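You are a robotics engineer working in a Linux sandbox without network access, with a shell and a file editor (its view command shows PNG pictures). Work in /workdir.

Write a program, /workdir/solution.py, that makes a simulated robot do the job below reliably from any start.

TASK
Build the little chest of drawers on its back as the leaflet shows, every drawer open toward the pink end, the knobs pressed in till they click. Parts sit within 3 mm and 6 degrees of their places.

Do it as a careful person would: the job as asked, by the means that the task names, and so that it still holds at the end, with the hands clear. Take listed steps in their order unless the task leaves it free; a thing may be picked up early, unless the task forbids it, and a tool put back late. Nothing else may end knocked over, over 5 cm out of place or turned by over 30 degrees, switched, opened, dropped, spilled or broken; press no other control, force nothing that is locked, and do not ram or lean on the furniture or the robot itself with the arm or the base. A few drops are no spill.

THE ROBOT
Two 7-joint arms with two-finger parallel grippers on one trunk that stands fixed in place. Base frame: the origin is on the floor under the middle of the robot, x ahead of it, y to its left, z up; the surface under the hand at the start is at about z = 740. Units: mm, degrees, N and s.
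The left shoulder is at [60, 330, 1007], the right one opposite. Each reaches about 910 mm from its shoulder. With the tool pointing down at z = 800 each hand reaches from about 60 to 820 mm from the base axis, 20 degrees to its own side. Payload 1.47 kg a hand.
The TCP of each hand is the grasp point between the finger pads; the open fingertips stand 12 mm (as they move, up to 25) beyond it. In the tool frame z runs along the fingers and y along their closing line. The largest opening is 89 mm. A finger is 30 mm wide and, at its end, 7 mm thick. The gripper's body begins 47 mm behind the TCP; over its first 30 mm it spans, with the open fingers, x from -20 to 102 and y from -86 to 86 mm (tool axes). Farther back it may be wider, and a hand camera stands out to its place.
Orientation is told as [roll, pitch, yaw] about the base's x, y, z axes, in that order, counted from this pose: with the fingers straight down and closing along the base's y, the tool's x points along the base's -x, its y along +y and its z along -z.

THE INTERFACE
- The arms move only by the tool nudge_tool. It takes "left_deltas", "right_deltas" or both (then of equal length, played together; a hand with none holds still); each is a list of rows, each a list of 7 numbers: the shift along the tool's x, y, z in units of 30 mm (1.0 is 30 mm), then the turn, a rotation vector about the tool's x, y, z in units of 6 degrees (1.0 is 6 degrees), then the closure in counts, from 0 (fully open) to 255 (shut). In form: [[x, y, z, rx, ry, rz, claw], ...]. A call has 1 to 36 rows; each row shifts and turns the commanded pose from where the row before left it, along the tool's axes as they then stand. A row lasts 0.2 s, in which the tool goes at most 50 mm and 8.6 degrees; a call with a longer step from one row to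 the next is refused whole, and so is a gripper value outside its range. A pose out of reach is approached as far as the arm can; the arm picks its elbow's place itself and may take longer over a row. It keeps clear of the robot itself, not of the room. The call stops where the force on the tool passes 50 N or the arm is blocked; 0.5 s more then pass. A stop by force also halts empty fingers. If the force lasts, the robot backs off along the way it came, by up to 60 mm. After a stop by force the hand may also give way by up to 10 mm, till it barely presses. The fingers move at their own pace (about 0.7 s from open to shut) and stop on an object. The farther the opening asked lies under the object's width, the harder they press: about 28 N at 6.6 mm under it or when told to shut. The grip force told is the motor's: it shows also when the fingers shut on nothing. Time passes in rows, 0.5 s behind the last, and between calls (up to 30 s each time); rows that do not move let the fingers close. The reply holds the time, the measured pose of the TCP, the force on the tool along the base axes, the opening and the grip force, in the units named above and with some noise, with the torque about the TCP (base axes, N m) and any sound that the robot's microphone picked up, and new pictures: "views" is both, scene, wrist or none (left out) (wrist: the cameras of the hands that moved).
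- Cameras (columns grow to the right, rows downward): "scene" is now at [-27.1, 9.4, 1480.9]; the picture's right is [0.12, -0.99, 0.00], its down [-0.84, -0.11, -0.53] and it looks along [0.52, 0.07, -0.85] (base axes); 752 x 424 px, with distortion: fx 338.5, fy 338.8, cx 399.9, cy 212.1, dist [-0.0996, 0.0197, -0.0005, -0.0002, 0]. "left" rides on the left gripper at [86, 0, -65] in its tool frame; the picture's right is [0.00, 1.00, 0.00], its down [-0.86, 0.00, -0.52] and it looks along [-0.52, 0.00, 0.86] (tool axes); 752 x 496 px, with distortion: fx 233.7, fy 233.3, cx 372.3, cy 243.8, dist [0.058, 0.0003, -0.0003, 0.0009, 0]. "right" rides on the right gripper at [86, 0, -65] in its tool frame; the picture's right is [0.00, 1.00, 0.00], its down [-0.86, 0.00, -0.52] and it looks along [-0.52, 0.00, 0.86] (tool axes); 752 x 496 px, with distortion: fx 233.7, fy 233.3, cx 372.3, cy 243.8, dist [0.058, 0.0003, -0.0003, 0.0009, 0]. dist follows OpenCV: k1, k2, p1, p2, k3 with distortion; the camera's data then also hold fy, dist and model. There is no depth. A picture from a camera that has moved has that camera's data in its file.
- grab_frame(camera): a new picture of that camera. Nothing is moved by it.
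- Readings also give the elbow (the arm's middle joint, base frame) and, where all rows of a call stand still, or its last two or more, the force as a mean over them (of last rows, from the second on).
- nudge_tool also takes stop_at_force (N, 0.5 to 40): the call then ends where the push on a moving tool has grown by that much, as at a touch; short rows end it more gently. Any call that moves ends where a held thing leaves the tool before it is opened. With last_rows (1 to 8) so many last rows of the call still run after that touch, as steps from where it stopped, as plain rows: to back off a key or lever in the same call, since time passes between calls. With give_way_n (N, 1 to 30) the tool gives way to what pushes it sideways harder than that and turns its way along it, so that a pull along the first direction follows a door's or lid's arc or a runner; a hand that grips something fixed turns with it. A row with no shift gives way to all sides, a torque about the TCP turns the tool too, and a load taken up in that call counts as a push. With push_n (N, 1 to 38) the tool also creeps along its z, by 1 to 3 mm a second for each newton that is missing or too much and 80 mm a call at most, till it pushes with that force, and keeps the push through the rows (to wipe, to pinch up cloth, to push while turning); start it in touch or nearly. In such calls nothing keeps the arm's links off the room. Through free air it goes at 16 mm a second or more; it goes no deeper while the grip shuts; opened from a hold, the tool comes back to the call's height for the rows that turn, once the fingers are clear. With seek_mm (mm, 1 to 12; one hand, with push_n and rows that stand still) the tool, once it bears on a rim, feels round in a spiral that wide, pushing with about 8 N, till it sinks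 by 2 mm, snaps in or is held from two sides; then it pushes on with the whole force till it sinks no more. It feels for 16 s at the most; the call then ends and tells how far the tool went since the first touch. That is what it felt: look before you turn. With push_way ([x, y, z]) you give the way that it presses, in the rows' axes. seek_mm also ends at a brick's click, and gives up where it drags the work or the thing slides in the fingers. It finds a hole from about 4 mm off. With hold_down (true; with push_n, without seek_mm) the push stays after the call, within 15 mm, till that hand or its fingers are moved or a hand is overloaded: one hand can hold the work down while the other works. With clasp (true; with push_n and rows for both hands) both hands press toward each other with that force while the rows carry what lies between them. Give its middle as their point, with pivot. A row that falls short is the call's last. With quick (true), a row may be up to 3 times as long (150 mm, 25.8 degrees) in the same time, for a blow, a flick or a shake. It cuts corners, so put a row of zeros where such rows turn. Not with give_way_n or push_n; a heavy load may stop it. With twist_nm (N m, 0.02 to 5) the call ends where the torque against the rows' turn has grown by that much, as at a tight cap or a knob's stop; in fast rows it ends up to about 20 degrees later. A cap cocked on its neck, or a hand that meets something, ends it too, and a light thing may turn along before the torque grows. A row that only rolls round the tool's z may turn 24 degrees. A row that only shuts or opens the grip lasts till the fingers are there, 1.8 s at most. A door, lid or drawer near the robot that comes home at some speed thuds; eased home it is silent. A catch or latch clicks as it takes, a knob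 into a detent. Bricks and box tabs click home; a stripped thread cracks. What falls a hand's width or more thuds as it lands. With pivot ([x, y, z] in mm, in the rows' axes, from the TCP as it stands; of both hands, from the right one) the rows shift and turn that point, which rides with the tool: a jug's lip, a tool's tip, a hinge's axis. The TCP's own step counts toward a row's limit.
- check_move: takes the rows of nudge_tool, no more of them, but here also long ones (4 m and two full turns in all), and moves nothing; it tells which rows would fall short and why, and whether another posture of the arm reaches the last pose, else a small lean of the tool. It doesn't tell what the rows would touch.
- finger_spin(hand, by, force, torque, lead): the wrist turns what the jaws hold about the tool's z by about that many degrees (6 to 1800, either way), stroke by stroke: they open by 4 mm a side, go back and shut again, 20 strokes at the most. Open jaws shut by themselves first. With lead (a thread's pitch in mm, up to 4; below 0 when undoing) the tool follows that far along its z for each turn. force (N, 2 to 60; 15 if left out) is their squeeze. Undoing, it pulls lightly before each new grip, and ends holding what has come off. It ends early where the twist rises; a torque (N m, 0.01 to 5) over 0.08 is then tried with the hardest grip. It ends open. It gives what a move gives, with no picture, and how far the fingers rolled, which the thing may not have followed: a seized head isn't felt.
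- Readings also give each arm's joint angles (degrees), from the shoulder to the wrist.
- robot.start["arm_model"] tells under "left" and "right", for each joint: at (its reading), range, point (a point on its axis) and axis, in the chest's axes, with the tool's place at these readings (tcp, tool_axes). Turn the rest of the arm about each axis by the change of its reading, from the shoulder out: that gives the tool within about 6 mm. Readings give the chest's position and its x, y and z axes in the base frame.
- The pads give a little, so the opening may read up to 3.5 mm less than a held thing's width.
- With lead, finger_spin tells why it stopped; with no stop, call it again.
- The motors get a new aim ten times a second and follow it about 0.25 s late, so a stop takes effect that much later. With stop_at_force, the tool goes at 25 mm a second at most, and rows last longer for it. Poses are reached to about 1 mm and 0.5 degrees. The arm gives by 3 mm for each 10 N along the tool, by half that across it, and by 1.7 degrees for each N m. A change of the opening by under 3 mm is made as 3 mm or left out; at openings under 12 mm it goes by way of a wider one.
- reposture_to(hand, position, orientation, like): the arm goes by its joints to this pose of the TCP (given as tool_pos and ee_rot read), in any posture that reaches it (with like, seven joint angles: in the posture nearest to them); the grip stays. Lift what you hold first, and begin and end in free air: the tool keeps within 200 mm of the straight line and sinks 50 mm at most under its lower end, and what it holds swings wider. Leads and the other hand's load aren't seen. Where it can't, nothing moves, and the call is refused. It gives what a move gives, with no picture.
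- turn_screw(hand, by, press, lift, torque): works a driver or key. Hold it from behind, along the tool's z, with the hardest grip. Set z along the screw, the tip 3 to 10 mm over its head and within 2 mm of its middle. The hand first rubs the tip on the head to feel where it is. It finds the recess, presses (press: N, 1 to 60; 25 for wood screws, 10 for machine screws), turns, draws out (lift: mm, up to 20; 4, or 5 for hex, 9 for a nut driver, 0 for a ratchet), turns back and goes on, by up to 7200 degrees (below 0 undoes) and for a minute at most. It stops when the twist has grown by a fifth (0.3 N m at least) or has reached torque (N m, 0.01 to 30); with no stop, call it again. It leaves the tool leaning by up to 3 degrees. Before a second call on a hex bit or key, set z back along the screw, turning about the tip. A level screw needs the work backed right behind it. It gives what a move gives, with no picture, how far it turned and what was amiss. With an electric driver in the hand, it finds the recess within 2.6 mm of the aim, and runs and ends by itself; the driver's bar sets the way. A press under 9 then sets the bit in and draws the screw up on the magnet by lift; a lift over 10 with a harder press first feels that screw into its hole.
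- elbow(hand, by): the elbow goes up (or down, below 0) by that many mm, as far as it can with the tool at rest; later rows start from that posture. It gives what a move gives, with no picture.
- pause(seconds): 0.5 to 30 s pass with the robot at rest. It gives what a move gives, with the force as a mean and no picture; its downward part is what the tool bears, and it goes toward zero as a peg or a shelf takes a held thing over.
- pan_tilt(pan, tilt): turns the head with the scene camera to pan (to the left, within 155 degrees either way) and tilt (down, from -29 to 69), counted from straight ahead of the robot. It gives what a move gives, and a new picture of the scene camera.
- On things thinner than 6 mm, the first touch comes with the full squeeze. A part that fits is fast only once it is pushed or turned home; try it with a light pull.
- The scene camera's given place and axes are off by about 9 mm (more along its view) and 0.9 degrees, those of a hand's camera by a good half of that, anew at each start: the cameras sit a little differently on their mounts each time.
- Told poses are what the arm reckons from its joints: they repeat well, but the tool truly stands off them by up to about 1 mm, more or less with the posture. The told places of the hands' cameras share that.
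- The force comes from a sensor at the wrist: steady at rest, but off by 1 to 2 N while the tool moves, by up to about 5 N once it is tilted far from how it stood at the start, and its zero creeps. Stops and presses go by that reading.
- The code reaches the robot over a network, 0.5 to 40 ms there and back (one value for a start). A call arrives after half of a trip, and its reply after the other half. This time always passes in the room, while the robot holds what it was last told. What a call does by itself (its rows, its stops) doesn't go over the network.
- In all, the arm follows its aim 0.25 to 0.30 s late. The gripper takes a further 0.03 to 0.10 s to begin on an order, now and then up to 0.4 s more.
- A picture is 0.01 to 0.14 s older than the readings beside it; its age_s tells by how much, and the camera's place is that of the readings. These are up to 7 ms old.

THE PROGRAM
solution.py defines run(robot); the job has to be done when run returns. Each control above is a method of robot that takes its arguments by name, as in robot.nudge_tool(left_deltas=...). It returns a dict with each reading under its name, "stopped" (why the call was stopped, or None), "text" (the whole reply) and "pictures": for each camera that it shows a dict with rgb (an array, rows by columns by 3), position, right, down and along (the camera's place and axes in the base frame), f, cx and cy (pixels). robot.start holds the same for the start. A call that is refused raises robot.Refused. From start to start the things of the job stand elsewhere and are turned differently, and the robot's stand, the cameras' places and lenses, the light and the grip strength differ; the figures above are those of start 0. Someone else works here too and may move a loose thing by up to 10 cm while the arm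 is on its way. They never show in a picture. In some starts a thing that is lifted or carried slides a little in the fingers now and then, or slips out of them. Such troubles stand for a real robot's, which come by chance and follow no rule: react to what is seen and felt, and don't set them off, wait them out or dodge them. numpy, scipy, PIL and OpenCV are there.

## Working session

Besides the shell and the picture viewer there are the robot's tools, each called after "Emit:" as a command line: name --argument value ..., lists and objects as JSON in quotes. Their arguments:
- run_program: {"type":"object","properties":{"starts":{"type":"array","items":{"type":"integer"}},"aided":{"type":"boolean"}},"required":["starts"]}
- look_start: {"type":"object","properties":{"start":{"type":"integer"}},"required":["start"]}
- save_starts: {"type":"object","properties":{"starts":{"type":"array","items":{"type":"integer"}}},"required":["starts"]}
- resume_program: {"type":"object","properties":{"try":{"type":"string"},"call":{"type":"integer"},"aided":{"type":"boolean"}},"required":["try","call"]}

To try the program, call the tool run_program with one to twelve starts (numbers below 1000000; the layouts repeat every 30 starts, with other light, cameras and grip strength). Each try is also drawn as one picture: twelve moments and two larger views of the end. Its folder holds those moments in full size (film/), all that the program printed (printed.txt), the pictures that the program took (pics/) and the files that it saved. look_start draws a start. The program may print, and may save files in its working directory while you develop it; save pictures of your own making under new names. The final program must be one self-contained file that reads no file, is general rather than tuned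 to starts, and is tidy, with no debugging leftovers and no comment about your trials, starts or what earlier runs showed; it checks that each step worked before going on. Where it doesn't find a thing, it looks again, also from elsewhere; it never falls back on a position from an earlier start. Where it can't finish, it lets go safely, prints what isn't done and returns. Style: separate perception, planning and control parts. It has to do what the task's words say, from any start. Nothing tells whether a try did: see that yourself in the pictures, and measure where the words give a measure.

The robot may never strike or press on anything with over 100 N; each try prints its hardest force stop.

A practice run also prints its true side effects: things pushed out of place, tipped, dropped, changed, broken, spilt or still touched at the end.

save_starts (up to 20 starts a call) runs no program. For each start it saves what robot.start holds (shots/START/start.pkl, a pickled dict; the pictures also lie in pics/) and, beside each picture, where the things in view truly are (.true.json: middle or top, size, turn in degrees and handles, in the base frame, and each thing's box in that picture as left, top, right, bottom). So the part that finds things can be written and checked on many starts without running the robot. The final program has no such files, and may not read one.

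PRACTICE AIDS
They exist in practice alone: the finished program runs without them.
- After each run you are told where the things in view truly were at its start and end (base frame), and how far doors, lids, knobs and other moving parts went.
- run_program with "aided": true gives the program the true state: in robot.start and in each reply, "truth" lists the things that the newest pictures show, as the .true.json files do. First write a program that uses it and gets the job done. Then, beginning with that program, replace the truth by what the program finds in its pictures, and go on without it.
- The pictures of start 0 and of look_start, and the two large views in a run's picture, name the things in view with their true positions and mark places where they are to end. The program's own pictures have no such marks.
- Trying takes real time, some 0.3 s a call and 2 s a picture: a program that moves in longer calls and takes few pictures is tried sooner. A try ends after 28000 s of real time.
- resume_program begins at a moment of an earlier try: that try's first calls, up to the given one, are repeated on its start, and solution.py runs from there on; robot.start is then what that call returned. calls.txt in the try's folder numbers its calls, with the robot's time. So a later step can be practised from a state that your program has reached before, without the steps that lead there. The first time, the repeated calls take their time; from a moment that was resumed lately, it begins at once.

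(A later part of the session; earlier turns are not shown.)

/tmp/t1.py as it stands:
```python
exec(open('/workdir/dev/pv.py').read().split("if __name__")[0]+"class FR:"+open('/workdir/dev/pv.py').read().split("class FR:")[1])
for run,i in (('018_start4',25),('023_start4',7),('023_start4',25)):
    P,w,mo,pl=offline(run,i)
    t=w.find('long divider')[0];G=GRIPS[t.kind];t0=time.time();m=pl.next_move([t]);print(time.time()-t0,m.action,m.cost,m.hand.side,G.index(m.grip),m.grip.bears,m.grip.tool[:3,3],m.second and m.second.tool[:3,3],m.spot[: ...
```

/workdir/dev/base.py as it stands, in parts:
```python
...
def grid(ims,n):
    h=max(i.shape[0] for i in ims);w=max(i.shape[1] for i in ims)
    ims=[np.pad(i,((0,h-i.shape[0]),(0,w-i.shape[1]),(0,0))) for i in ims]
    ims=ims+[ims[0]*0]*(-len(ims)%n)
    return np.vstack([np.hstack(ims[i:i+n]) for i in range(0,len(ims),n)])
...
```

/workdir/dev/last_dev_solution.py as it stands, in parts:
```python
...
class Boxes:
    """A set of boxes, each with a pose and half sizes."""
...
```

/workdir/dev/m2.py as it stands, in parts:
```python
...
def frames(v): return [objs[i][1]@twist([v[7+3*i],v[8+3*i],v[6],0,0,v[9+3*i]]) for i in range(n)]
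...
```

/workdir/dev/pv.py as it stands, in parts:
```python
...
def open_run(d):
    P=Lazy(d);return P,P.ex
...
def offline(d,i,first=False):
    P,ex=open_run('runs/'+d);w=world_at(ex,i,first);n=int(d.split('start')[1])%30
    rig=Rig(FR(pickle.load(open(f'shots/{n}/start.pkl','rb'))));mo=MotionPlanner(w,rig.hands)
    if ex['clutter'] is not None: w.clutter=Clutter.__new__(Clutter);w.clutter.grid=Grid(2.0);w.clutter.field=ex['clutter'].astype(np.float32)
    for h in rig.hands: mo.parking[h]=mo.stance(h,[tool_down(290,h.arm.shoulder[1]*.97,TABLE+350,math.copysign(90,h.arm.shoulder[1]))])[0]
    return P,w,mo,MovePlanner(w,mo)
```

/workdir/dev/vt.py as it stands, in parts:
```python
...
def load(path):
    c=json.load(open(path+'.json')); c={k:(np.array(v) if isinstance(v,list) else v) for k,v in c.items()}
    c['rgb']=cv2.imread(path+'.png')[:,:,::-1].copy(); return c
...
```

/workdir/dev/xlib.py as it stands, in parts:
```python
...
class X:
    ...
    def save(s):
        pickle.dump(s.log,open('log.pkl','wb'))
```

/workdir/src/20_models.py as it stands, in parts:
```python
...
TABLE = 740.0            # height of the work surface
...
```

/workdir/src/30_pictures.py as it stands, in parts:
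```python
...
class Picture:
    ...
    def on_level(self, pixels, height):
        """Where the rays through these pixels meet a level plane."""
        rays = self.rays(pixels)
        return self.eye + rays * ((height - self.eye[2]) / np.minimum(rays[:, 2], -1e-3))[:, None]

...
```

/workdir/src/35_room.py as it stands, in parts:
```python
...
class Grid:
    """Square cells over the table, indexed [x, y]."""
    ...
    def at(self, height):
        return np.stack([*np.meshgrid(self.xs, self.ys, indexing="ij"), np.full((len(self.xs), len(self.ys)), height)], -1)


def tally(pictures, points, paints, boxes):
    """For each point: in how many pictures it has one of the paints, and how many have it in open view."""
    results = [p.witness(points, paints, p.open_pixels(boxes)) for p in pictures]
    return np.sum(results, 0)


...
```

View /workdir/v/a.png

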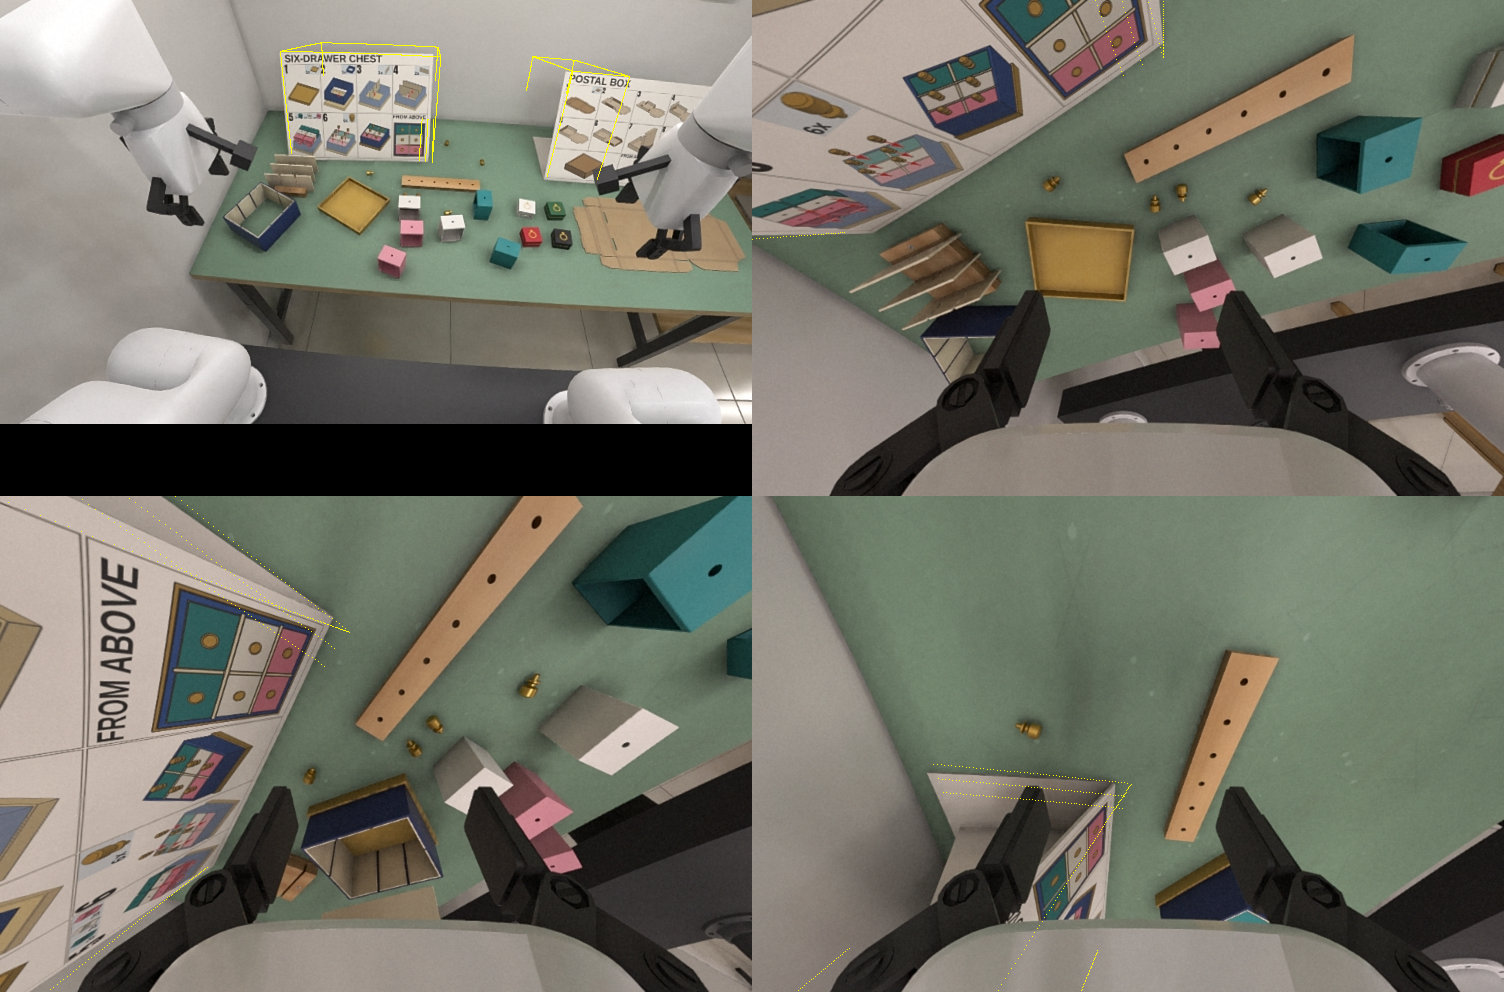

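```bash
cd /workdir; cat > /tmp/k12.py <<'E'
import json,glob,numpy as np
for n in range(30):
    ks={};rack=None
    for f in glob.glob(f'/workdir/shots/{n}/pics/*.true.json'):
        d=json.load(open(f));d=d if isinstance(d,list) else d['things']
        for t in d:
            if 'knob' in t['name']: ks[tuple(t['centre'][:2])]=t['yaw']
            if 'two-slot' in t['name']: rack=t['centre'][:2]
    print(n,rack,len(ks),[(int(x-rack[0]),int(y-rack[1]),int(a)) for (x,y),a in sorted(ks.items()) if x-rack[0]>70] if rack else ks)
E
python3 /tmp/k12.py; cat src/85*.py
```

```text
0 [489.0, 300.0] 5 [(91, -511, 40), (106, -577, 161)]
1 [539.0, 300.0] 5 [(96, -181, 162), (99, -267, -69), (110, -544, -175)]
2 [639.0, 350.0] 5 [(76, -566, -120), (86, -413, 20), (126, -499, -47), (156, -545, 70)]
3 [539.0, 300.0] 5 [(110, -272, -68), (170, -542, -48)]
4 [589.0, 350.0] 5 [(106, -407, -107), (120, -501, 41), (134, -458, 106)]
5 [539.0, 300.0] 5 [(97, -540, 1), (122, -501, 57)]
6 [539.0, 300.0] 5 [(74, -266, 9), (95, -131, 82), (116, -504, -153)]
7 [489.0, 400.0] 5 [(100, -300, -43), (204, -457, -100)]
8 [639.0, 300.0] 5 [(80, -271, 99), (102, -358, 174), (103, -403, -173), (125, -568, 49), (189, -507, 165)]
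9 [639.0, 300.0] 5 [(145, -493, 157)]
10 [589.0, 350.0] 5 [(80, -211, -78), (156, -540, -1), (231, -435, -14)]
11 [539.0, 300.0] 5 [(90, -383, 154)]
12 [589.0, 400.0] 5 [(75, -291, 28), (90, -422, 139)]
13 [489.0, 300.0] 5 [(106, -44, 120)]
14 [639.0, 300.0] 5 [(151, -451, -174), (196, -511, -178)]
15 [589.0, 350.0] 5 [(108, -500, 33)]
16 [489.0, 350.0] 5 [(99, -542, 13), (108, -417, 153)]
17 [539.0, 300.0] 5 [(91, -407, -51), (92, -156, 133), (115, -493, 26)]
18 [489.0, 400.0] 5 [(108, -601, -1), (139, -511, -173)]
19 [589.0, 350.0] 5 [(77, -228, -71), (102, -265, -174), (107, -170, 63), (110, -113, 68)]
20 [489.0, 400.0] 5 [(75, -201, 17), (75, -91, 116)]
21 [589.0, 400.0] 5 [(94, -596, -12), (124, -497, -13), (176, -433, -178)]
22 [589.0, 400.0] 5 [(72, -129, 117), (93, -188, 174), (195, -479, 10)]
23 [489.0, 300.0] 5 [(105, -272, -75)]
24 [589.0, 300.0] 5 [(145, -439, -139)]
25 [489.0, 300.0] 5 [(105, -406, -58), (165, -485, -128), (211, -482, 125)]
26 [539.0, 300.0] 5 [(98, -281, -102), (111, -585, -63), (178, -528, 74)]
27 [489.0, 300.0] 5 [(84, -229, 31), (155, -542, 53)]
28 [539.0, 300.0] 5 [(98, -376, 56)]
29 [639.0, 400.0] 5 [(77, -605, -169)]

# ======================================================================================
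# Control: taking parts and building them in
# ======================================================================================


def spiral(count, pitch):
    """Offsets on the table's plane that start at zero and spread out evenly."""
    return [turn(z=137.5 * k)[:3, 0] * pitch * math.sqrt(max(k - 1, 0)) for k in range(count)]


class Fitter:
    """Carries out a move, and checks each step of it."""

    def __init__(self, scout):
        self.scout, self.rig, self.world, self.tracker = scout, scout.rig, scout.world, scout.tracker

    def _find_again(self, thing, picture):
        """Refines the pose of the thing about to be taken; a move planned for another pose is given up."""
        if thing.kind == "knob" and not self.tracker.in_view(thing, picture):
            return
        before = thing.pose
        found = self.tracker.follow(thing, [picture])
        distance, angle = gap(before, thing.pose)
        if not found or distance > 8 or angle > 20:
            thing.lost = True
            raise Failed(f"the {thing} is not where it was")

    @staticmethod
    def _shut_on(hand, thing, grip):
        hand.set_opening(grip.width - 7)
        if abs(hand.opening - grip.width + 1) > 3.5 or hand.opening < 0.8:
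            raise Failed(f"the fingers shut to {hand.opening:.1f} mm on the {thing}")
        hand.hold(thing, centred(inverse(hand.tool) @ thing.pose, inverse(grip.tool)))

    def take(self, move):
        thing, hand, grip = move.thing, move.hand, move.grip
        self.scout.travel(hand, backed(thing.pose @ grip.tool, HOVER), [thing.pose @ grip.tool])
        hand.set_opening(grip.opening)
        self._find_again(thing, hand.look())
        clear = min(fingertip(grip.width) + 8 - apply(inverse(grip.tool), thing.shape.skin)[:, 2].min(), HOVER - 5)
        hand.go(backed(thing.pose @ grip.tool, clear), step=12)
        self._find_again(thing, hand.look())
        tool = thing.pose @ grip.tool
        hand.go(backed(tool, clear - 3))
        try:
            if hand.move(tool, step=3, stop_at_force=4) and (inverse(tool) @ hand.tool)[2, 3] < -2:
                raise Failed(f"the fingers met something on their way round the {thing}")
            if grip.bears:
                hand.go(backed(tool, -4), step=2)
            self._shut_on(hand, thing, grip)
        except Failed:
            thing.missed.append(grip)
            thing.lost = True
            hand.set_opening(grip.opening)
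            hand.move(backed(hand.aim, clear), step=8)
            raise
        thing.missed = []
        hand.go(raised(hand.aim, 25), step=5)
        hand.go(raised(hand.aim, 90))
        self._check_hold(move)

    @staticmethod
    def _holds(move):
        return move.hand.opening > max(move.grip.width - 5, 0.8)

    def _check_hold(self, move):
        if not self._holds(move):
            move.hand.load, move.thing.lost = None, True
            raise Failed(f"the {move.thing} slipped out")

    def _measure_hold(self, move):
        """Sees how the part sits between the pads. Gives the pictures, the holding hand's first."""
        hand = move.hand
        pictures = [hand.look()] + ([self.scout.motion.other(hand).look()] if move.watched else [])
        self._check_hold(move)
        hand.hold(move.thing, inverse(pictures[0].tool) @ self.tracker.held_pose(move.thing, pictures, hand.opening))
        return pictures

    @staticmethod
    def _let_go(hand, grip):
        hand.set_opening(grip.width + 9)
        hand.load = None

    def set_down(self, move):
        thing, hand = move.thing, move.hand
        tool = move.spot @ move.grip.tool
        self.scout.travel(hand, raised(tool, 35), [tool])
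        if not move.grip.bears:
            self._measure_hold(move)
            tool = move.spot @ inverse(hand.grip)
            hand.go(raised(tool, 33))
        hand.move(raised(tool, 6), step=5, stop_at_force=5)
        hand.move(raised(tool, -2), step=1.5, stop_at_force=3)
        self._check_hold(move)
        self._let_go(hand, move.grip)
        thing.pose, thing.missed = move.spot, []
        hand.go(backed(hand.aim, 25), step=8)
        hand.go(raised(hand.aim, HOVER))
        thing.lost = thing.skin[:, 2].min() > TABLE + 1 or not self.tracker.follow(thing, [hand.look()])
        thing.troubles += 1

    def drag(self, move):
        """Sets the fingertips on the part and draws it along. It is then looked for anew."""
        thing, hand = move.thing, move.hand
        tool, way = thing.pose @ move.grip.tool, move.spot @ inverse(thing.pose)
        self.scout.travel(hand, raised(tool, HOVER), [way @ tool])
        hand.set_opening(move.grip.opening)
        hand.go(raised(tool, 15), step=10)
        hand.move(raised(tool, -4), step=1.5, stop_at_force=2)
        hand.press(8, rows=6, along=way[:3, 3])
        hand.go(raised(hand.aim, HOVER), step=15)
        thing.pose, thing.lost, thing.missed = move.spot, True, []
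        thing.troubles += 1

    def hand_over(self, move):
        """Passes the part to the other hand; the move is then that hand's."""
        thing, giver, taker, second = move.thing, move.hand, self.scout.motion.other(move.hand), move.second
        self.scout.travel(giver, move.spot @ move.grip.tool, [backed(move.spot @ move.grip.tool, HOVER)])
        self._measure_hold(move)
        tool = thing.pose @ second.tool
        taker.set_opening(second.opening + 4)
        self.scout.travel(taker, backed(tool, HOVER), [tool], alone=False)
        move.watched = move.grip.width < 10
        self._measure_hold(move)
        tool = thing.pose @ second.tool
        try:
            taker.go(backed(tool, 30), step=10)
            if taker.move(tool, step=4, stop_at_force=4) and (inverse(tool) @ taker.tool)[2, 3] < -3:
                raise Failed(f"the {taker.side} hand met something on its way round the {thing}")
            self._shut_on(taker, thing, second)
        except Failed:
            taker.set_opening(second.opening + 4)
            taker.move(backed(taker.aim, HOVER), step=10)
            raise
        self._let_go(giver, move.grip)
        move.hand, move.grip = taker, second
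        giver.go(backed(giver.aim, HOVER), step=10)
        move.watched = second.width < 10
        self._measure_hold(move)

    def _follow_chest(self, pictures):
        if not self.tracker.follow_chest(pictures):
            self.world.base.lost = True
            raise Failed("the chest is not where it was")

    def _aim_at_seat(self, move):
        """Measures the held part and the chest in the same pictures. Gives the tool's pose with the part in its seat."""
        pictures = self._measure_hold(move)
        self._follow_chest(pictures)
        return self.tracker.opening_for(move.thing, move.place, pictures[0]) @ inverse(move.hand.grip)

    def _line_up(self, move, tool, dodge):
        """Brings the part to just over the chest, in line with its seat. Gives the tool's pose with the part seated."""
        hand, entry = move.hand, ENTRY[move.thing.kind]
        hand.go(raised(tool, entry + (16 if move.thing.kind == "knob" else 5)), step=10, rest=1)
        tool = pose(dodge) @ hand.corrected(self._aim_at_seat(move))
        hand.go(raised(tool, entry + (4 if move.thing.kind == "knob" else 2)), step=6, rest=1)
        return tool

    def _lower(self, move, tool):
        """Lowers a part that has entered the chest, easing it past what it catches on. Tells whether it is far enough in.

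        A drawer goes only so far that it slides home when it is let go."""
        hand, short = move.hand, move.grip.short
        for k, dodge in enumerate(spiral(4 if move.thing.kind in DIVIDERS else 10, 0.6)[1:]):
            aim = pose(dodge) @ tool
            if k:
                hand.go(raised(aim, hand.height_over(tool) + 3))
            if not hand.move(raised(aim, short + 4), step=3, stop_at_force=5):
                hand.move(raised(aim, short or -1.5), step=1.5, stop_at_force=6)
            self._check_hold(move)
            if hand.height_over(tool) < (0.55 * DEPTH if short else 2):
                return True
        return False

    def _slide_in(self, move, tool):
        """Lowers the part into its seat. Where it meets a rim, it is lifted and lined up anew, a little to one side."""
        hand, entry, jams = move.hand, ENTRY[move.thing.kind], 0
        for dodge in spiral(16, 0.55):
            tool = self._line_up(move, tool, dodge)
            hand.move(raised(tool, entry - 4), step=1, stop_at_force=3)
            if hand.height_over(tool) < entry - 3:
                if self._lower(move, tool):
                    return
                jams += 1
            if jams > 3:
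                break
        move.thing.missed.append(move.grip)
        raise Failed(f"the {move.thing} does not go in")

    def _click_in(self, move, tool):
        """Tries the knob's peg on its hole with light touches, and presses it in once it sinks. Tells whether it clicked.

        A touch on the drawer's front shows how high the knob sits in the fingers, which a picture can't."""
        thing, hand, entry = move.thing, move.hand, ENTRY["knob"]
        self.rig.sounds.clear()
        for along, aside, _ in spiral(18, 1.0):
            tool = self._line_up(move, tool, along * tool[:3, 2] + 0.45 * aside * tool[:3, 1])
            hand.move(raised(tool, -1), step=1, stop_at_force=3)
            self._check_hold(move)
            height = hand.height_over(tool)
            if height < 0.45 * entry:
                for force, options in ((15, dict(seek_mm=2)), (26, dict(rows=8))):
                    if not self.rig.clicked:
                        hand.press(force, **options)
                if self.rig.clicked or hand.height_over(tool) > -4:
                    return self.rig.clicked
                break
            lower = 0.6 * (height - entry)
            hand.hold(thing, inverse(hand.tool) @ raised(thing.pose, -lower))
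            tool = raised(tool, lower)
        thing.missed.append(move.grip)
        raise Failed("the knob does not find its hole")

    def press_home(self, thing):
        """Presses on a built-in part with the shut fingertips. One that is then not at its height counts as lost."""
        knob = thing.kind == "knob"
        aside = (0, 0) if knob else FITTING[thing.kind][0].tool[:2, 3]
        top = apply(self.world.seat(thing.place), (*aside, thing.shape.skin[:, 2].max()))
        hand, tool = self.scout.motion.toucher(top)
        self.scout.travel(hand, raised(tool, HOVER), [tool])
        hand.set_opening(0)
        hand.go(raised(tool, 10 if knob else 35), step=10)
        hand.move(raised(tool, -1), step=2, stop_at_force=4)
        self.rig.sounds.clear()
        hand.press(37 if knob else 12, rows=12)
        hand.press(2, rows=6)
        height = hand.height_over(tool)
        hand.go(raised(hand.aim, HOVER))
        if abs(height) > 2.2 and not (knob and self.rig.clicked):
            thing.place, thing.lost, thing.pose = None, True, raised(thing.pose, max(height, 0))
            raise Failed(f"the {thing} is not home")

    def _check_seated(self, thing, pictures):
        height = self.tracker.height_over_seat(thing, pictures)
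        if height is None and thing.kind in ("drawer", "knob"):
            thing.place, thing.lost = None, True
            raise Failed(f"the {thing} is not in its place")
        if height is None or height > 2:
            self.press_home(thing)

    def build_in(self, move):
        thing, hand = move.thing, move.hand
        tool = self.world.seat(move.place) @ move.grip.tool
        self.scout.travel(hand, raised(tool, ENTRY[thing.kind] + 40), [raised(tool, move.grip.short)])
        self._check_hold(move)
        move.watched = thing.kind in DIVIDERS and self.scout.watch(self.scout.motion.other(hand), thing)
        tool = self._aim_at_seat(move)
        clicked = self._click_in(move, tool) if thing.kind == "knob" else self._slide_in(move, tool)
        self._check_hold(move)
        self._let_go(hand, move.grip)
        thing.place, thing.pose = move.place, self.world.seat(move.place)
        hand.go(raised(hand.aim, 25), step=8)
        hand.go(raised(hand.aim, 45))
        if not clicked:
            picture = hand.look()
            self.tracker.follow_chest([picture])
            self._check_seated(thing, [picture])
            if thing.kind == "knob":
                self.press_home(thing)

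    def adopt(self, thing):
        """Counts a part that was found in a free place of the chest as built in, and presses it home."""
        place = self.world.place_reached(thing)
        if place is not None:
            thing.place, thing.pose = place, self.world.seat(place)
            self.press_home(thing)

    def inspect(self, *kinds):
        """Looks at the chest from two sides, and presses home the parts of these kinds that stand proud."""
        pictures = self.scout.close_views(self.world.base.middle, (80, -80), 170, 0.45)
        self._follow_chest(pictures)
        for thing in self.world.chest:
            if thing.kind in kinds:
                self._check_seated(thing, pictures)

    def carry_out(self, move):
        if move.hand.load is None and move.action != "drag":
            self.take(move)
        {"build in": self.build_in, "set down": self.set_down, "hand over": self.hand_over, "drag": self.drag}[move.action](move)

    def withdraw(self, move):
        """After a failure: sees whether the part is still held, and raises the hands that are low."""
        if move.hand.load is not None:
            move.hand.set_opening(move.grip.width - 7)
            if not self._holds(move):
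                move.hand.load, move.thing.lost = None, True
        for hand in self.rig.hands:
            height = TABLE + 150 - hand.tool[2, 3]
            if height > 5:
                hand.move(raised(hand.aim, min(height, 20)), step=5)
                hand.move(raised(hand.aim, max(height - 20, 0)), step=15)
```

```bash
cd /workdir; cat src/80*.py; cat src/30*.py
```

```text
# ======================================================================================
# Control: getting about and looking
# ======================================================================================


class Scout:
    """Takes the hands from place to place and gathers the pictures that keep the world up to date."""

    def __init__(self, rig, world, motion):
        self.rig, self.world, self.motion, self.tracker = rig, world, motion, Tracker(world)

    def _drive(self, hand, joints, tool=None):
        for attempt in range(3):
            route = self.motion.route(hand, joints, attempt)
            if route is None:
                break
            try:
                for stop in route:
                    stopped = hand.reposture(stop, tool if stop is route[-1] else None)
                    if stopped:
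                        raise Failed(f"the {hand.side} arm was stopped on its way: {stopped}")
                return
            except Refused:
                continue
        raise Failed(f"the {hand.side} arm has no free way")

    def park(self, hand):
        if np.abs(hand.joints - self.motion.parking[hand])[3:].max() > 10 or gap(
                hand.tool, hand.arm.body(self.motion.parking[hand])[0][0])[0] > 20:
            self._drive(hand, self.motion.parking[hand])

    def travel(self, hand, tool, then=(), alone=True):
        """Brings the tool to a pose, in a posture that leads straight on to the further poses."""
        joints, _ = self.motion.stance(hand, [tool, *then], hand.opening, hand.cargo)
        if joints is None:
            raise Failed(f"the {hand.side} hand can't get there")
        if alone:
            self.park(self.motion.other(hand))
        self._drive(hand, joints, tool)

    def view(self, hand, point, yaw, height, slant=0.3):
        """A list with a picture of that point; it is empty if the hand can't get there."""
        tool = self.motion.lookout(hand, point, yaw, height, slant)
        if tool is None:
            return []
        self.travel(hand, tool)
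        if hand.load is None and hand.opening < WIDEST - 3:
            hand.set_opening(WIDEST)
        return [hand.look()]

    def close_views(self, point, yaws, height, slant=0.3):
        """Pictures by the nearer empty hand; the yaws are counted from looking back toward its shoulder."""
        hand = min(self.rig.hands, key=lambda h: (h.load is not None, np.linalg.norm(h.arm.shoulder - point)))
        away = point - hand.arm.shoulder
        ahead = math.degrees(math.atan2(away[1], away[0])) + 180
        return [picture for yaw in yaws for picture in self.view(hand, point, ahead + yaw, height, slant)]

    def watch(self, hand, board):
        """Brings the hand to where it sees the board in the other hand from the side. Tells whether it got there."""
        joints = self.motion.side_view(hand, board)
        if joints is None or self.motion.route(hand, joints) is None:
            return False
        hand.set_opening(WIDEST)
        self._drive(hand, joints)
        return True

    def overview(self):
        for hand in self.rig.hands:
            self.park(hand)
        return self.rig.overview(5, 54)

    def _measure_room(self, pictures, margin):
        self.world.extent, fixtures = measure_room(pictures)
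        if self.world.extent is None:
            raise Failed("the table was not seen")
        self.world.fixtures = fixtures.grown(margin)

    def survey(self):
        """Finds the room and the parts, and calibrates the cameras on the drawers."""
        world, tracker, (left, right) = self.world, self.tracker, self.rig.hands
        self._measure_room(self.rig.first_pictures(), 25)
        for hand in self.rig.hands:
            waiting = tool_down(290, hand.arm.shoulder[1] * 0.97, TABLE + 350, math.copysign(90, hand.arm.shoulder[1]))
            joints = self.motion.stance(hand, [waiting])[0]
            self.motion.parking[hand] = hand.joints if joints is None else joints
        scene = self.overview()
        frame_parts, drawers = world.find("back") + world.find("sleeve"), world.find("drawer")
        coloured = [t for t in drawers if t.colour != "white"]
        for thing in frame_parts + coloured:
            tracker.glimpse(thing, [scene])

        def middle(things):
            table = np.array([np.mean(world.extent[:2]), 0, TABLE])
            return np.mean([t.middle for t in things if not t.lost] or [table], 0)

        back, sleeve, group = middle(frame_parts[:1]), middle(frame_parts[1:]), middle(coloured)
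        rack = (rack_spots([scene], world, world.solids().grown(5)) or [sleeve])[0]
        rounds = {left: [((sleeve + rack) / 2, 100, 230), (group + (0, 40, 0), 45, 170), (group + (0, 40, 0), 180, 210),
                         (group + (0, 40, 0), -90, 160), (back, -90, 220)],
                  right: [(group, -90, 170), (group + (200, 0, 0), -40, 220), (group + (60, 0, 0), 180, 210),
                          (group, 90, 160), ((back + group) / 2 + (150, 0, 0), 130, 220)]}
        pictures = [p for hand, views in rounds.items() for view in views for p in self.view(hand, *view)]
        for thing in coloured + world.find("strip"):
            tracker.glimpse(thing, pictures)
        calibrate_on_holes(pictures + [scene], [t for t in coloured if not t.lost])
        self._measure_room(pictures, 0)
        for thing in coloured + frame_parts + [t for t in drawers if t not in coloured] + world.find("strip"):
            if thing.lost or not tracker.follow(thing, pictures):
                thing.lost = True
                tracker.seek(thing, pictures, [UPRIGHT])
        calibrate_on_holes(pictures + [scene], [t for t in drawers if not t.lost])
        tracker.seek_in_rack(world.loose(*DIVIDERS), pictures)
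        for thing in world.find("knob"):
            tracker.seek(thing, pictures, RESTS["knob"][:1])
        world.clutter = Clutter(pictures, world)

    def survey_knobs(self):
        """Looks closely at the knobs and at what lies round them."""
        knobs, pictures = [t for t in self.world.loose("knob") if not t.lost], []
        for yaw in (60, -60):
            looked = []
            for knob in sorted(knobs, key=lambda t: t.middle[1] * yaw):
                if all(np.linalg.norm(knob.middle - point) > 90 for point in looked):
                    looked.append(np.mean([t.middle for t in knobs if np.linalg.norm(t.middle - knob.middle) < 120], 0))
                    pictures += self.close_views(looked[-1], [yaw], 100)
        for knob in knobs:
            knob.lost = not self.tracker.follow(knob, pictures)
        self.world.clutter.add(pictures, self.world)

    def _stations(self, thing):
        """Where to look for a lost thing: where it was last, where the head sees its like, and all over the table."""
        if thing.pose[2, 3] > 0:
            yield thing.middle
        for _, frame in self.tracker.candidates(thing, [self.overview()], tries=2)[:2]:
            yield apply(frame, thing.shape.middle)
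        x0, _, y0, y1 = self.world.extent
        for y, x in itertools.product(np.linspace(y1 - 130, max(y0, -500) + 100, 4), (x0 + 130, x0 + 380)):
            yield np.array([x, y, TABLE])

    def _found_in(self, thing, pictures, near, reach):
        if thing.place is not None:
            return self.tracker.seek(thing, pictures)
        if thing.kind in DIVIDERS and self.world.rack.lost:
            unseen = [t for t in self.world.loose(*DIVIDERS) if t.lost]
            if self.tracker.seek_in_rack(unseen or [thing], pictures):
                return True
        return self.tracker.seek_anyhow(thing, pictures, near, reach)

    def look_for(self, thing):
        """Finds a lost thing, and makes sure of it from closer by."""
        for point in self._stations(thing):
            pictures = self.close_views(point, (60, -60, 170), 220, 0.6)
            if len(pictures) > 1 and self._found_in(thing, pictures, point, 190):
                closer = self.close_views(thing.middle, (-100, 80), thing.skin[:, 2].max() - TABLE + 110, 0.5)
                if self._found_in(thing, closer + pictures[:2], thing.middle, 30):
                    for other in self.world.loose(*ENTRY) + [self.world.base]:
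                        if other is not thing and not other.lost and np.linalg.norm(other.middle - thing.middle) < 170:
                            self.tracker.follow(other, closer + pictures)
                    return
            thing.lost = True
        thing.troubles += 2
        raise Failed(f"the {thing} was not found")

# ======================================================================================
# Perception: pictures, and fitting the edges of a model to them
# ======================================================================================


def sample(image, pixels):
    """The image's values at fractional pixels."""
    flat = np.ascontiguousarray(pixels, np.float32).reshape(-1, 2)
    padded = np.zeros((-(-len(flat) // 1024) * 1024 or 1024, 2), np.float32)
    padded[:len(flat)] = flat
    values = cv2.remap(image, padded.reshape(-1, 1024, 2), None, cv2.INTER_LINEAR, borderMode=cv2.BORDER_REPLICATE)
    return values.reshape(len(padded), -1)[:len(flat)].reshape(pixels.shape[:-1] + image.shape[2:])


# Each paint is a line of hues (log red/green, log blue/green, counted from the table's), with a tolerance
# and the least brightness (log, counted from the table's).
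PAINTS = {
    "table": ((0.0, 0.0), (0.0, 0.01), 0.06, -1.6),
    "pink": ((0.5, 0.2), (0.8, 0.27), 0.09, -2.0),
    "white": ((0.17, 0.11), (0.26, 0.11), 0.05, -0.8),
    "teal": ((-0.3, 0.13), (-1.2, 0.22), 0.1, -2.2),
    "blue": ((0.05, 0.35), (-0.2, 0.9), 0.12, -2.2),
    "board": ((0.23, 0.0), (0.32, -0.07), 0.055, -1.4),
    "gold": ((0.34, -0.26), (0.52, -0.8), 0.08, -1.4),
    "wood": ((0.40, -0.11), (0.56, -0.42), 0.08, -2.0),
    "brass": ((0.22, -0.45), (0.62, -1.9), 0.19, -2.2),
    "mirroring brass": ((-0.25, -0.62), (0.85, -0.58), 0.17, -2.2),
    "glinting brass": ((0.21, -0.08), (0.33, -0.45), 0.08, 0.3),
}


class Camera:
    """What has been learnt about a camera: how it truly sits on its mount, and the table's colour in its pictures."""

    def __init__(self):
        self.correction = np.eye(4)
        self.table_colour = np.log([100.0, 120.0, 101.0])

    def balance(self, logs):
        """Takes the table's colour from a picture that shows enough of it."""
        logs = logs[::4, ::4].reshape(-1, 3)
        hues = logs[:, ::2] - logs[:, 1:2]
        green = (np.abs(hues.sum(1) + 0.36) < 0.15) & (np.abs(hues[:, 0] - hues[:, 1]) < 0.45) & (logs[:, 1] > 3.7)
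        if green.mean() > 0.08:
            hue = np.median(hues[green], 0)
            green &= np.linalg.norm(hues - hue, axis=1) < 0.07
            self.table_colour = np.median(logs[green, 1]) + np.insert(np.median(hues[green], 0), 1, 0)


class Picture:
    """A picture with its camera's pose; `tool` and `screens` are the hand and what it hides."""

    def __init__(self, data, camera, tool=None, screens=None):
        self.rgb = np.asarray(data["rgb"])
        self.camera, self.tool, self.screens = camera, tool, screens or Boxes()
        self.told = rigid(pose(data["position"], np.array([data["right"], data["down"], data["along"]]).T))
        self.focal = np.array([data["f"], data.get("fy", data["f"])], float)
        self.centre = np.array([data["cx"], data["cy"]], float)
        self.dist = np.array(data.get("dist", np.zeros(5)), float)
        self.smooth = cv2.GaussianBlur(self.rgb.astype(np.float32), (0, 0), 0.6)
        logs = np.log(self.smooth + 2)
        camera.balance(logs)
        logs -= camera.table_colour.astype(np.float32)
        self.hues, self.brightness = logs[..., ::2] - logs[..., 1:2], logs.max(2)
        self._tensors, self._robot = {}, None

    @property
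    def frame(self):
        return self.told @ self.camera.correction

    @property
    def eye(self):
        return self.frame[:3, 3]

    def project(self, points, frame=None):
        frame = self.frame if frame is None else frame
        local = (np.asarray(points, float) - frame[:3, 3]) @ frame[:3, :3]
        depth = np.maximum(local[..., 2], 1e-3)
        x, y = np.clip(local[..., 0] / depth, -2.5, 2.5), np.clip(local[..., 1] / depth, -2.5, 2.5)
        k1, k2, p1, p2, k3 = self.dist
        r2 = x * x + y * y
        radial = 1 + r2 * (k1 + r2 * (k2 + r2 * k3))
        bent = np.stack([x * radial + 2 * p1 * x * y + p2 * (r2 + 2 * x * x),
                         y * radial + p1 * (r2 + 2 * y * y) + 2 * p2 * x * y], -1)
        return bent * self.focal + self.centre

    def rays(self, pixels):
        matrix = np.array([[self.focal[0], 0, self.centre[0]], [0, self.focal[1], self.centre[1]], [0, 0, 1]])
        criteria = (cv2.TERM_CRITERIA_COUNT, 25, 0)
        flat = cv2.undistortPointsIter(np.asarray(pixels, float).reshape(-1, 1, 2), matrix, self.dist, None, None,
                                       criteria).reshape(-1, 2)
        return unit(np.c_[flat, np.ones(len(flat))] @ self.frame[:3, :3].T)

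    def on_level(self, pixels, height):
        """Where the rays through these pixels meet a level plane."""
        rays = self.rays(pixels)
        return self.eye + rays * ((height - self.eye[2]) / np.minimum(rays[:, 2], -1e-3))[:, None]

    def inside(self, pixels, margin=4):
        height, width = self.rgb.shape[:2]
        return ((pixels > margin) & (pixels < np.array([width, height]) - 1 - margin)).all(-1)

    def shows(self, points, screens=None):
        """Whether each point is in the picture and hidden neither by the hand nor by the screens."""
        ahead = (points - self.eye) @ self.frame[:3, 2] > 10
        seen = ahead & self.inside(self.project(points))
        for boxes in (self.screens, screens):
            if boxes is not None and seen.any():
                seen[seen] = boxes.reach(self.eye, points[seen]) >= 1
        return seen

    def cover(self, boxes):
        """A mask of the pixels that these boxes fill."""
        mask = np.zeros(self.rgb.shape[:2], np.uint8)
        lattice = np.array(list(itertools.product(np.linspace(-1, 1, 6), repeat=3)))
        for frame, half in zip(boxes.frames, boxes.halves):
            points = apply(frame, lattice * half)
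            local = apply(inverse(self.frame), points)
            points = points[local[:, 2] > 0.3 * np.abs(local[:, :2]).max(1) + 2]
            if len(points):
                cv2.fillConvexPoly(mask, cv2.convexHull(np.round(self.project(points)).astype(np.int32)), 1)
        return mask

    def open_pixels(self, boxes):
        """A mask of the pixels that neither the robot nor these boxes fill."""
        if self._robot is None or self._robot[0] is not self.camera.correction:
            self._robot = self.camera.correction, cv2.dilate(self.cover(self.screens), np.ones((7, 7)))
        mask = (1 - (self._robot[1] | self.cover(boxes))).astype(np.float32)
        mask[[0, 1, -2, -1]] = mask[:, [0, 1, -2, -1]] = 0
        return mask

    def witness(self, points, paints, open_pixels):
        """For each point: how surely the picture has one of the paints there, and whether it is in open view."""
        pixels = self.project(points)
        seen = sample(open_pixels, pixels) * ((points - self.eye) @ self.frame[:3, 2] > 10)
        return self.painted(pixels, paints) * seen, seen

    def painted(self, pixels, paints):
        """How surely each pixel shows one of the paints, from 0 to 1."""
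        hues, brightness = sample(self.hues, pixels), sample(self.brightness, pixels)
        result = np.zeros(brightness.shape)
        for paint in paints:
            start, end, tolerance, darkest = PAINTS[paint]
            way, offset = np.subtract(end, start), hues - start
            distance = np.linalg.norm(offset - np.clip(offset @ way / (way @ way), 0, 1)[..., None] * way, axis=-1)
            result = np.maximum(result, np.clip(np.minimum(3 - 2 * distance / tolerance,
                                                           (brightness - darkest) * 4), 0, 1))
        return result

    def edge_strength(self, pixels, normals, blur=0.0):
        """How plainly an edge across each normal shows at the pixels, or within about `blur` of them; from 0 to 1."""
        if blur not in self._tensors:
            gx, gy = (cv2.Sobel(self.smooth, cv2.CV_32F, dx, 1 - dx, scale=1 / 8) for dx in (1, 0))
            tensor = np.dstack([(gx * gx).sum(2), (gx * gy).sum(2), (gy * gy).sum(2)])
            self._tensors[blur] = cv2.GaussianBlur(tensor, (0, 0), blur) * math.hypot(1, blur) if blur else tensor
        xx, xy, yy = np.moveaxis(sample(self._tensors[blur], pixels), -1, 0)
        nx, ny = normals[..., 0], normals[..., 1]
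        across = np.maximum(xx * nx * nx + 2 * xy * nx * ny + yy * ny * ny, 0)
        strength = np.maximum(np.sqrt(across) - np.sqrt(np.maximum(xx + yy - across, 0)), 0)
        return strength / (strength + 8)


class Outline:
    """The edge points of a shape that one picture shows, and where they were found in it."""

    def __init__(self, picture, shape, frame, screens=None):
        self.picture = picture
        points, tangents = shape.points, shape.tangents
        blocks = shape.boxes.grown(-0.2).moved(frame)
        seen = picture.shows(apply(frame, points), blocks + screens if screens else blocks)
        points, tangents = points[seen], tangents[seen]
        along = picture.project(apply(frame, points + tangents)) - picture.project(apply(frame, points))
        scale = picture.focal[0] / np.linalg.norm(apply(frame, points) - picture.eye, axis=1)
        clear = np.linalg.norm(along, axis=1) > 0.25 * scale
        self.points, self.along = points[clear], unit(along[clear])
        self.normals = self.along[:, ::-1] * (1, -1)
        self.found = self.weights = np.zeros(len(self.points))

    def strength(self, frames):
        """The summed edge strength for each of many poses."""
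        return self.picture.edge_strength(self.picture.project(apply_each(frames, self.points)), self.normals).sum(1)

    def match(self, frame, reach):
        """Looks for the edges within `reach` pixels across the model's edges."""
        if not len(self.points):
            return self
        pixels = self.picture.project(apply(frame, self.points))
        steps = np.arange(-reach - 1, reach + 1.01, 0.5)
        grid = (pixels[:, None, None] + steps[:, None, None] * self.normals[:, None, None]
                + np.array([-1.5, -0.5, 0.5, 1.5])[:, None] * self.along[:, None, None])
        profile = sample(self.picture.smooth, grid).mean(2)
        slope = np.linalg.norm(profile[:, 2:] - profile[:, :-2], axis=2)
        middle = slope[:, 1:-1]
        peaks = (middle >= slope[:, :-2]) & (middle >= slope[:, 2:])
        merit = peaks * np.sqrt(middle) * np.exp(-0.5 * (steps[2:-2] / (0.7 * reach)) ** 2)
        rows, best = np.arange(len(pixels)), merit.argmax(1)
        before, top, after = (slope[rows, best + k] for k in range(3))
        offset = steps[best + 2] + 0.25 * np.clip((after - before) / np.maximum(2 * top - before - after, 1e-6), -1, 1)
        self.found = (pixels * self.normals).sum(1) + offset
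        self.weights = peaks[rows, best] * np.clip((top - 2.5) / 8, 0, 1)
        return self

    def errors(self, frame, camera_frame=None):
        """How many pixels each model edge lies off the edge found."""
        return (self.picture.project(apply(frame, self.points), camera_frame) * self.normals).sum(1) - self.found


def minimise(errors, weights, spread, start=None, rounds=4, tolerance=0.5):
    """Robust least squares on pixel errors; `spread` is how far each unknown may be from zero."""
    spread = np.asarray(spread, float)
    values = np.zeros(len(spread)) if start is None else np.array(start, float)
    free = np.flatnonzero(spread > 0)
    base = errors(values)
    slopes = np.stack([(errors(values + 0.01 * np.eye(len(values))[k]) - base) / 0.01 for k in free], 1)
    step = np.zeros(len(free))
    for _ in range(rounds):
        trust = weights / (1 + ((base + slopes @ step) / tolerance) ** 2)
        normal = slopes.T @ (slopes * trust[:, None]) + np.diag(spread[free] ** -2.0)
        step = -np.linalg.solve(normal, slopes.T @ (trust * base) + values[free] / spread[free] ** 2)
    values[free] += step
    return values


def search_pose(pictures, shape, frame, pivot, ranges, screens=None):
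    """The pose with the plainest edges among offsets in the pivot's axes; ranges: {axis: (half span, step)}."""
    outlines = [Outline(p, shape, frame, screens) for p in pictures]
    ticks = [np.arange(-ranges[k][0], ranges[k][0] + 1e-6, ranges[k][1]) if k in ranges else [0.0] for k in range(6)]
    frames = pivot @ twists(np.array(list(itertools.product(*ticks)))) @ inverse(pivot) @ frame
    batches = np.array_split(frames, len(frames) // 500 + 1)
    merit = sum(np.concatenate([o.strength(b) for b in batches]) for o in outlines if len(o.points))
    return frames[np.argmax(merit)] if np.ndim(merit) else frame


def fit_pose(pictures, shape, frame, pivot, spread, screens=None, prior=None):
    """Refines a pose on the edges, by offsets in the pivot's axes. Gives it with the share of the edges that agree."""
    local = inverse(pivot) @ (frame if prior is None else prior)
    offset = inverse(pivot) @ frame @ inverse(local)
    values = np.r_[offset[:3, 3], rotation_vector(offset)]
    for reach in (2.5, 1.5, 1.5):
        outlines = [Outline(p, shape, frame, screens).match(frame, reach) for p in pictures]
        if sum(len(o.points) for o in outlines) < 12:
            return frame, 0.0
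        weights = np.concatenate([o.weights for o in outlines])

        def errors(v, outlines=outlines):
            return np.concatenate([o.errors(pivot @ twist(v) @ local) for o in outlines])

        values = minimise(errors, weights, spread, values)
        frame = pivot @ twist(values) @ local
    return frame, float(np.mean((np.abs(errors(values)) < 0.8) & (weights > 0.15)))
```

```bash
cd /workdir; cat > /tmp/k11.py <<'E'
exec(open('/tmp/t1.py').read().split('\n')[0])
P,w,mo,pl=offline('039_start10',128)
print(P[len(P)-2].on_level(np.array([[362,288],[177,277]]),TABLE+1), P[25].on_level(np.array([[332,122],[196,372]]),TABLE+1))
racks={3:(539,300),4:(589,350),5:(539,300),6:(539,300),7:(489,400),8:(639,300),9:(639,300),10:(589,350),11:(539,300),12:(589,400)}
ims=[]
for n,(x0,y0) in racks.items():
    P,ex=open_run(f'runs/0{37 if n<7 else 39}_start{n}');B=Boxes(*ex['fixtures'])
    print(n,[(round(f[0,3]-223.4+5-x0),round(f[1,3]-h[1]+5-y0),round(f[1,3]+h[1]-5-y0)) for f,h in zip(B.frames[2:],B.halves[2:])],np.array(ex['extent'])-(x0,x0,y0,y0))
    pics=[P[i] for i in range(4,14) if P.files[i]]
    for p in pics: p.camera.correction=[e for e,f in zip(P.log,P.files) if f and f.endswith(p.name)][-1]['correction']
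    g=Grid(2.0,(x0,x0+330),(y0-460,y0+160));pts=g.at(TABLE)
    b=tally(pics,pts,['table'],Boxes())[0];wh,seen=tally(pics,pts,['white'],Boxes())
    im=np.dstack([np.clip(wh,0,1)*200,np.clip(b,0,1)*200,np.clip(seen,0,3)*30]).astype(np.uint8)
    im[65,:]=(255,255,255)*(np.arange(im.shape[1])%4==0)[:,None]+im[65]*(np.arange(im.shape[1])%4!=0)[:,None]
    ims.append(cv2.resize(im[::-1,::-1],None,fx=1.6,fy=1.6,interpolation=cv2.INTER_NEAREST))
vt.save('v/a.png',grid(ims,3))
E
python3 /tmp/k11.py
```

```text
[[733.82 -22.06 741.  ]
 [926.3  -12.54 741.  ]] [[733.75 -25.32 741.  ]
 [728.55 425.18 741.  ]]
3 [(145, -452, -20), (229, -876, -724)] [-279.  353. -940.  184.]
4 [(139, -382, 50)] [-277.  355. -990.  186.]
5 [(125, -388, 44)] [-275.  357. -940.  184.]
6 [(141, -408, 20)] [-279.  357. -940.  188.]
7 [(139, -416, 8)] [ -281.   359. -1040.   188.]
8 [(137, -432, -4), (229, -844, -724)] [-279.  357. -940.  184.]
9 [(141, -440, -20), (221, -848, -724)] [-279.  357. -940.  184.]
10 [(107, -870, -726), (131, -370, 58)] [-277.  355. -938.  186.]
11 [(137, -372, 60)] [-279.  361. -940.  188.]
12 [(115, -356, 72)] [ -277.   351. -1040.   184.]
```

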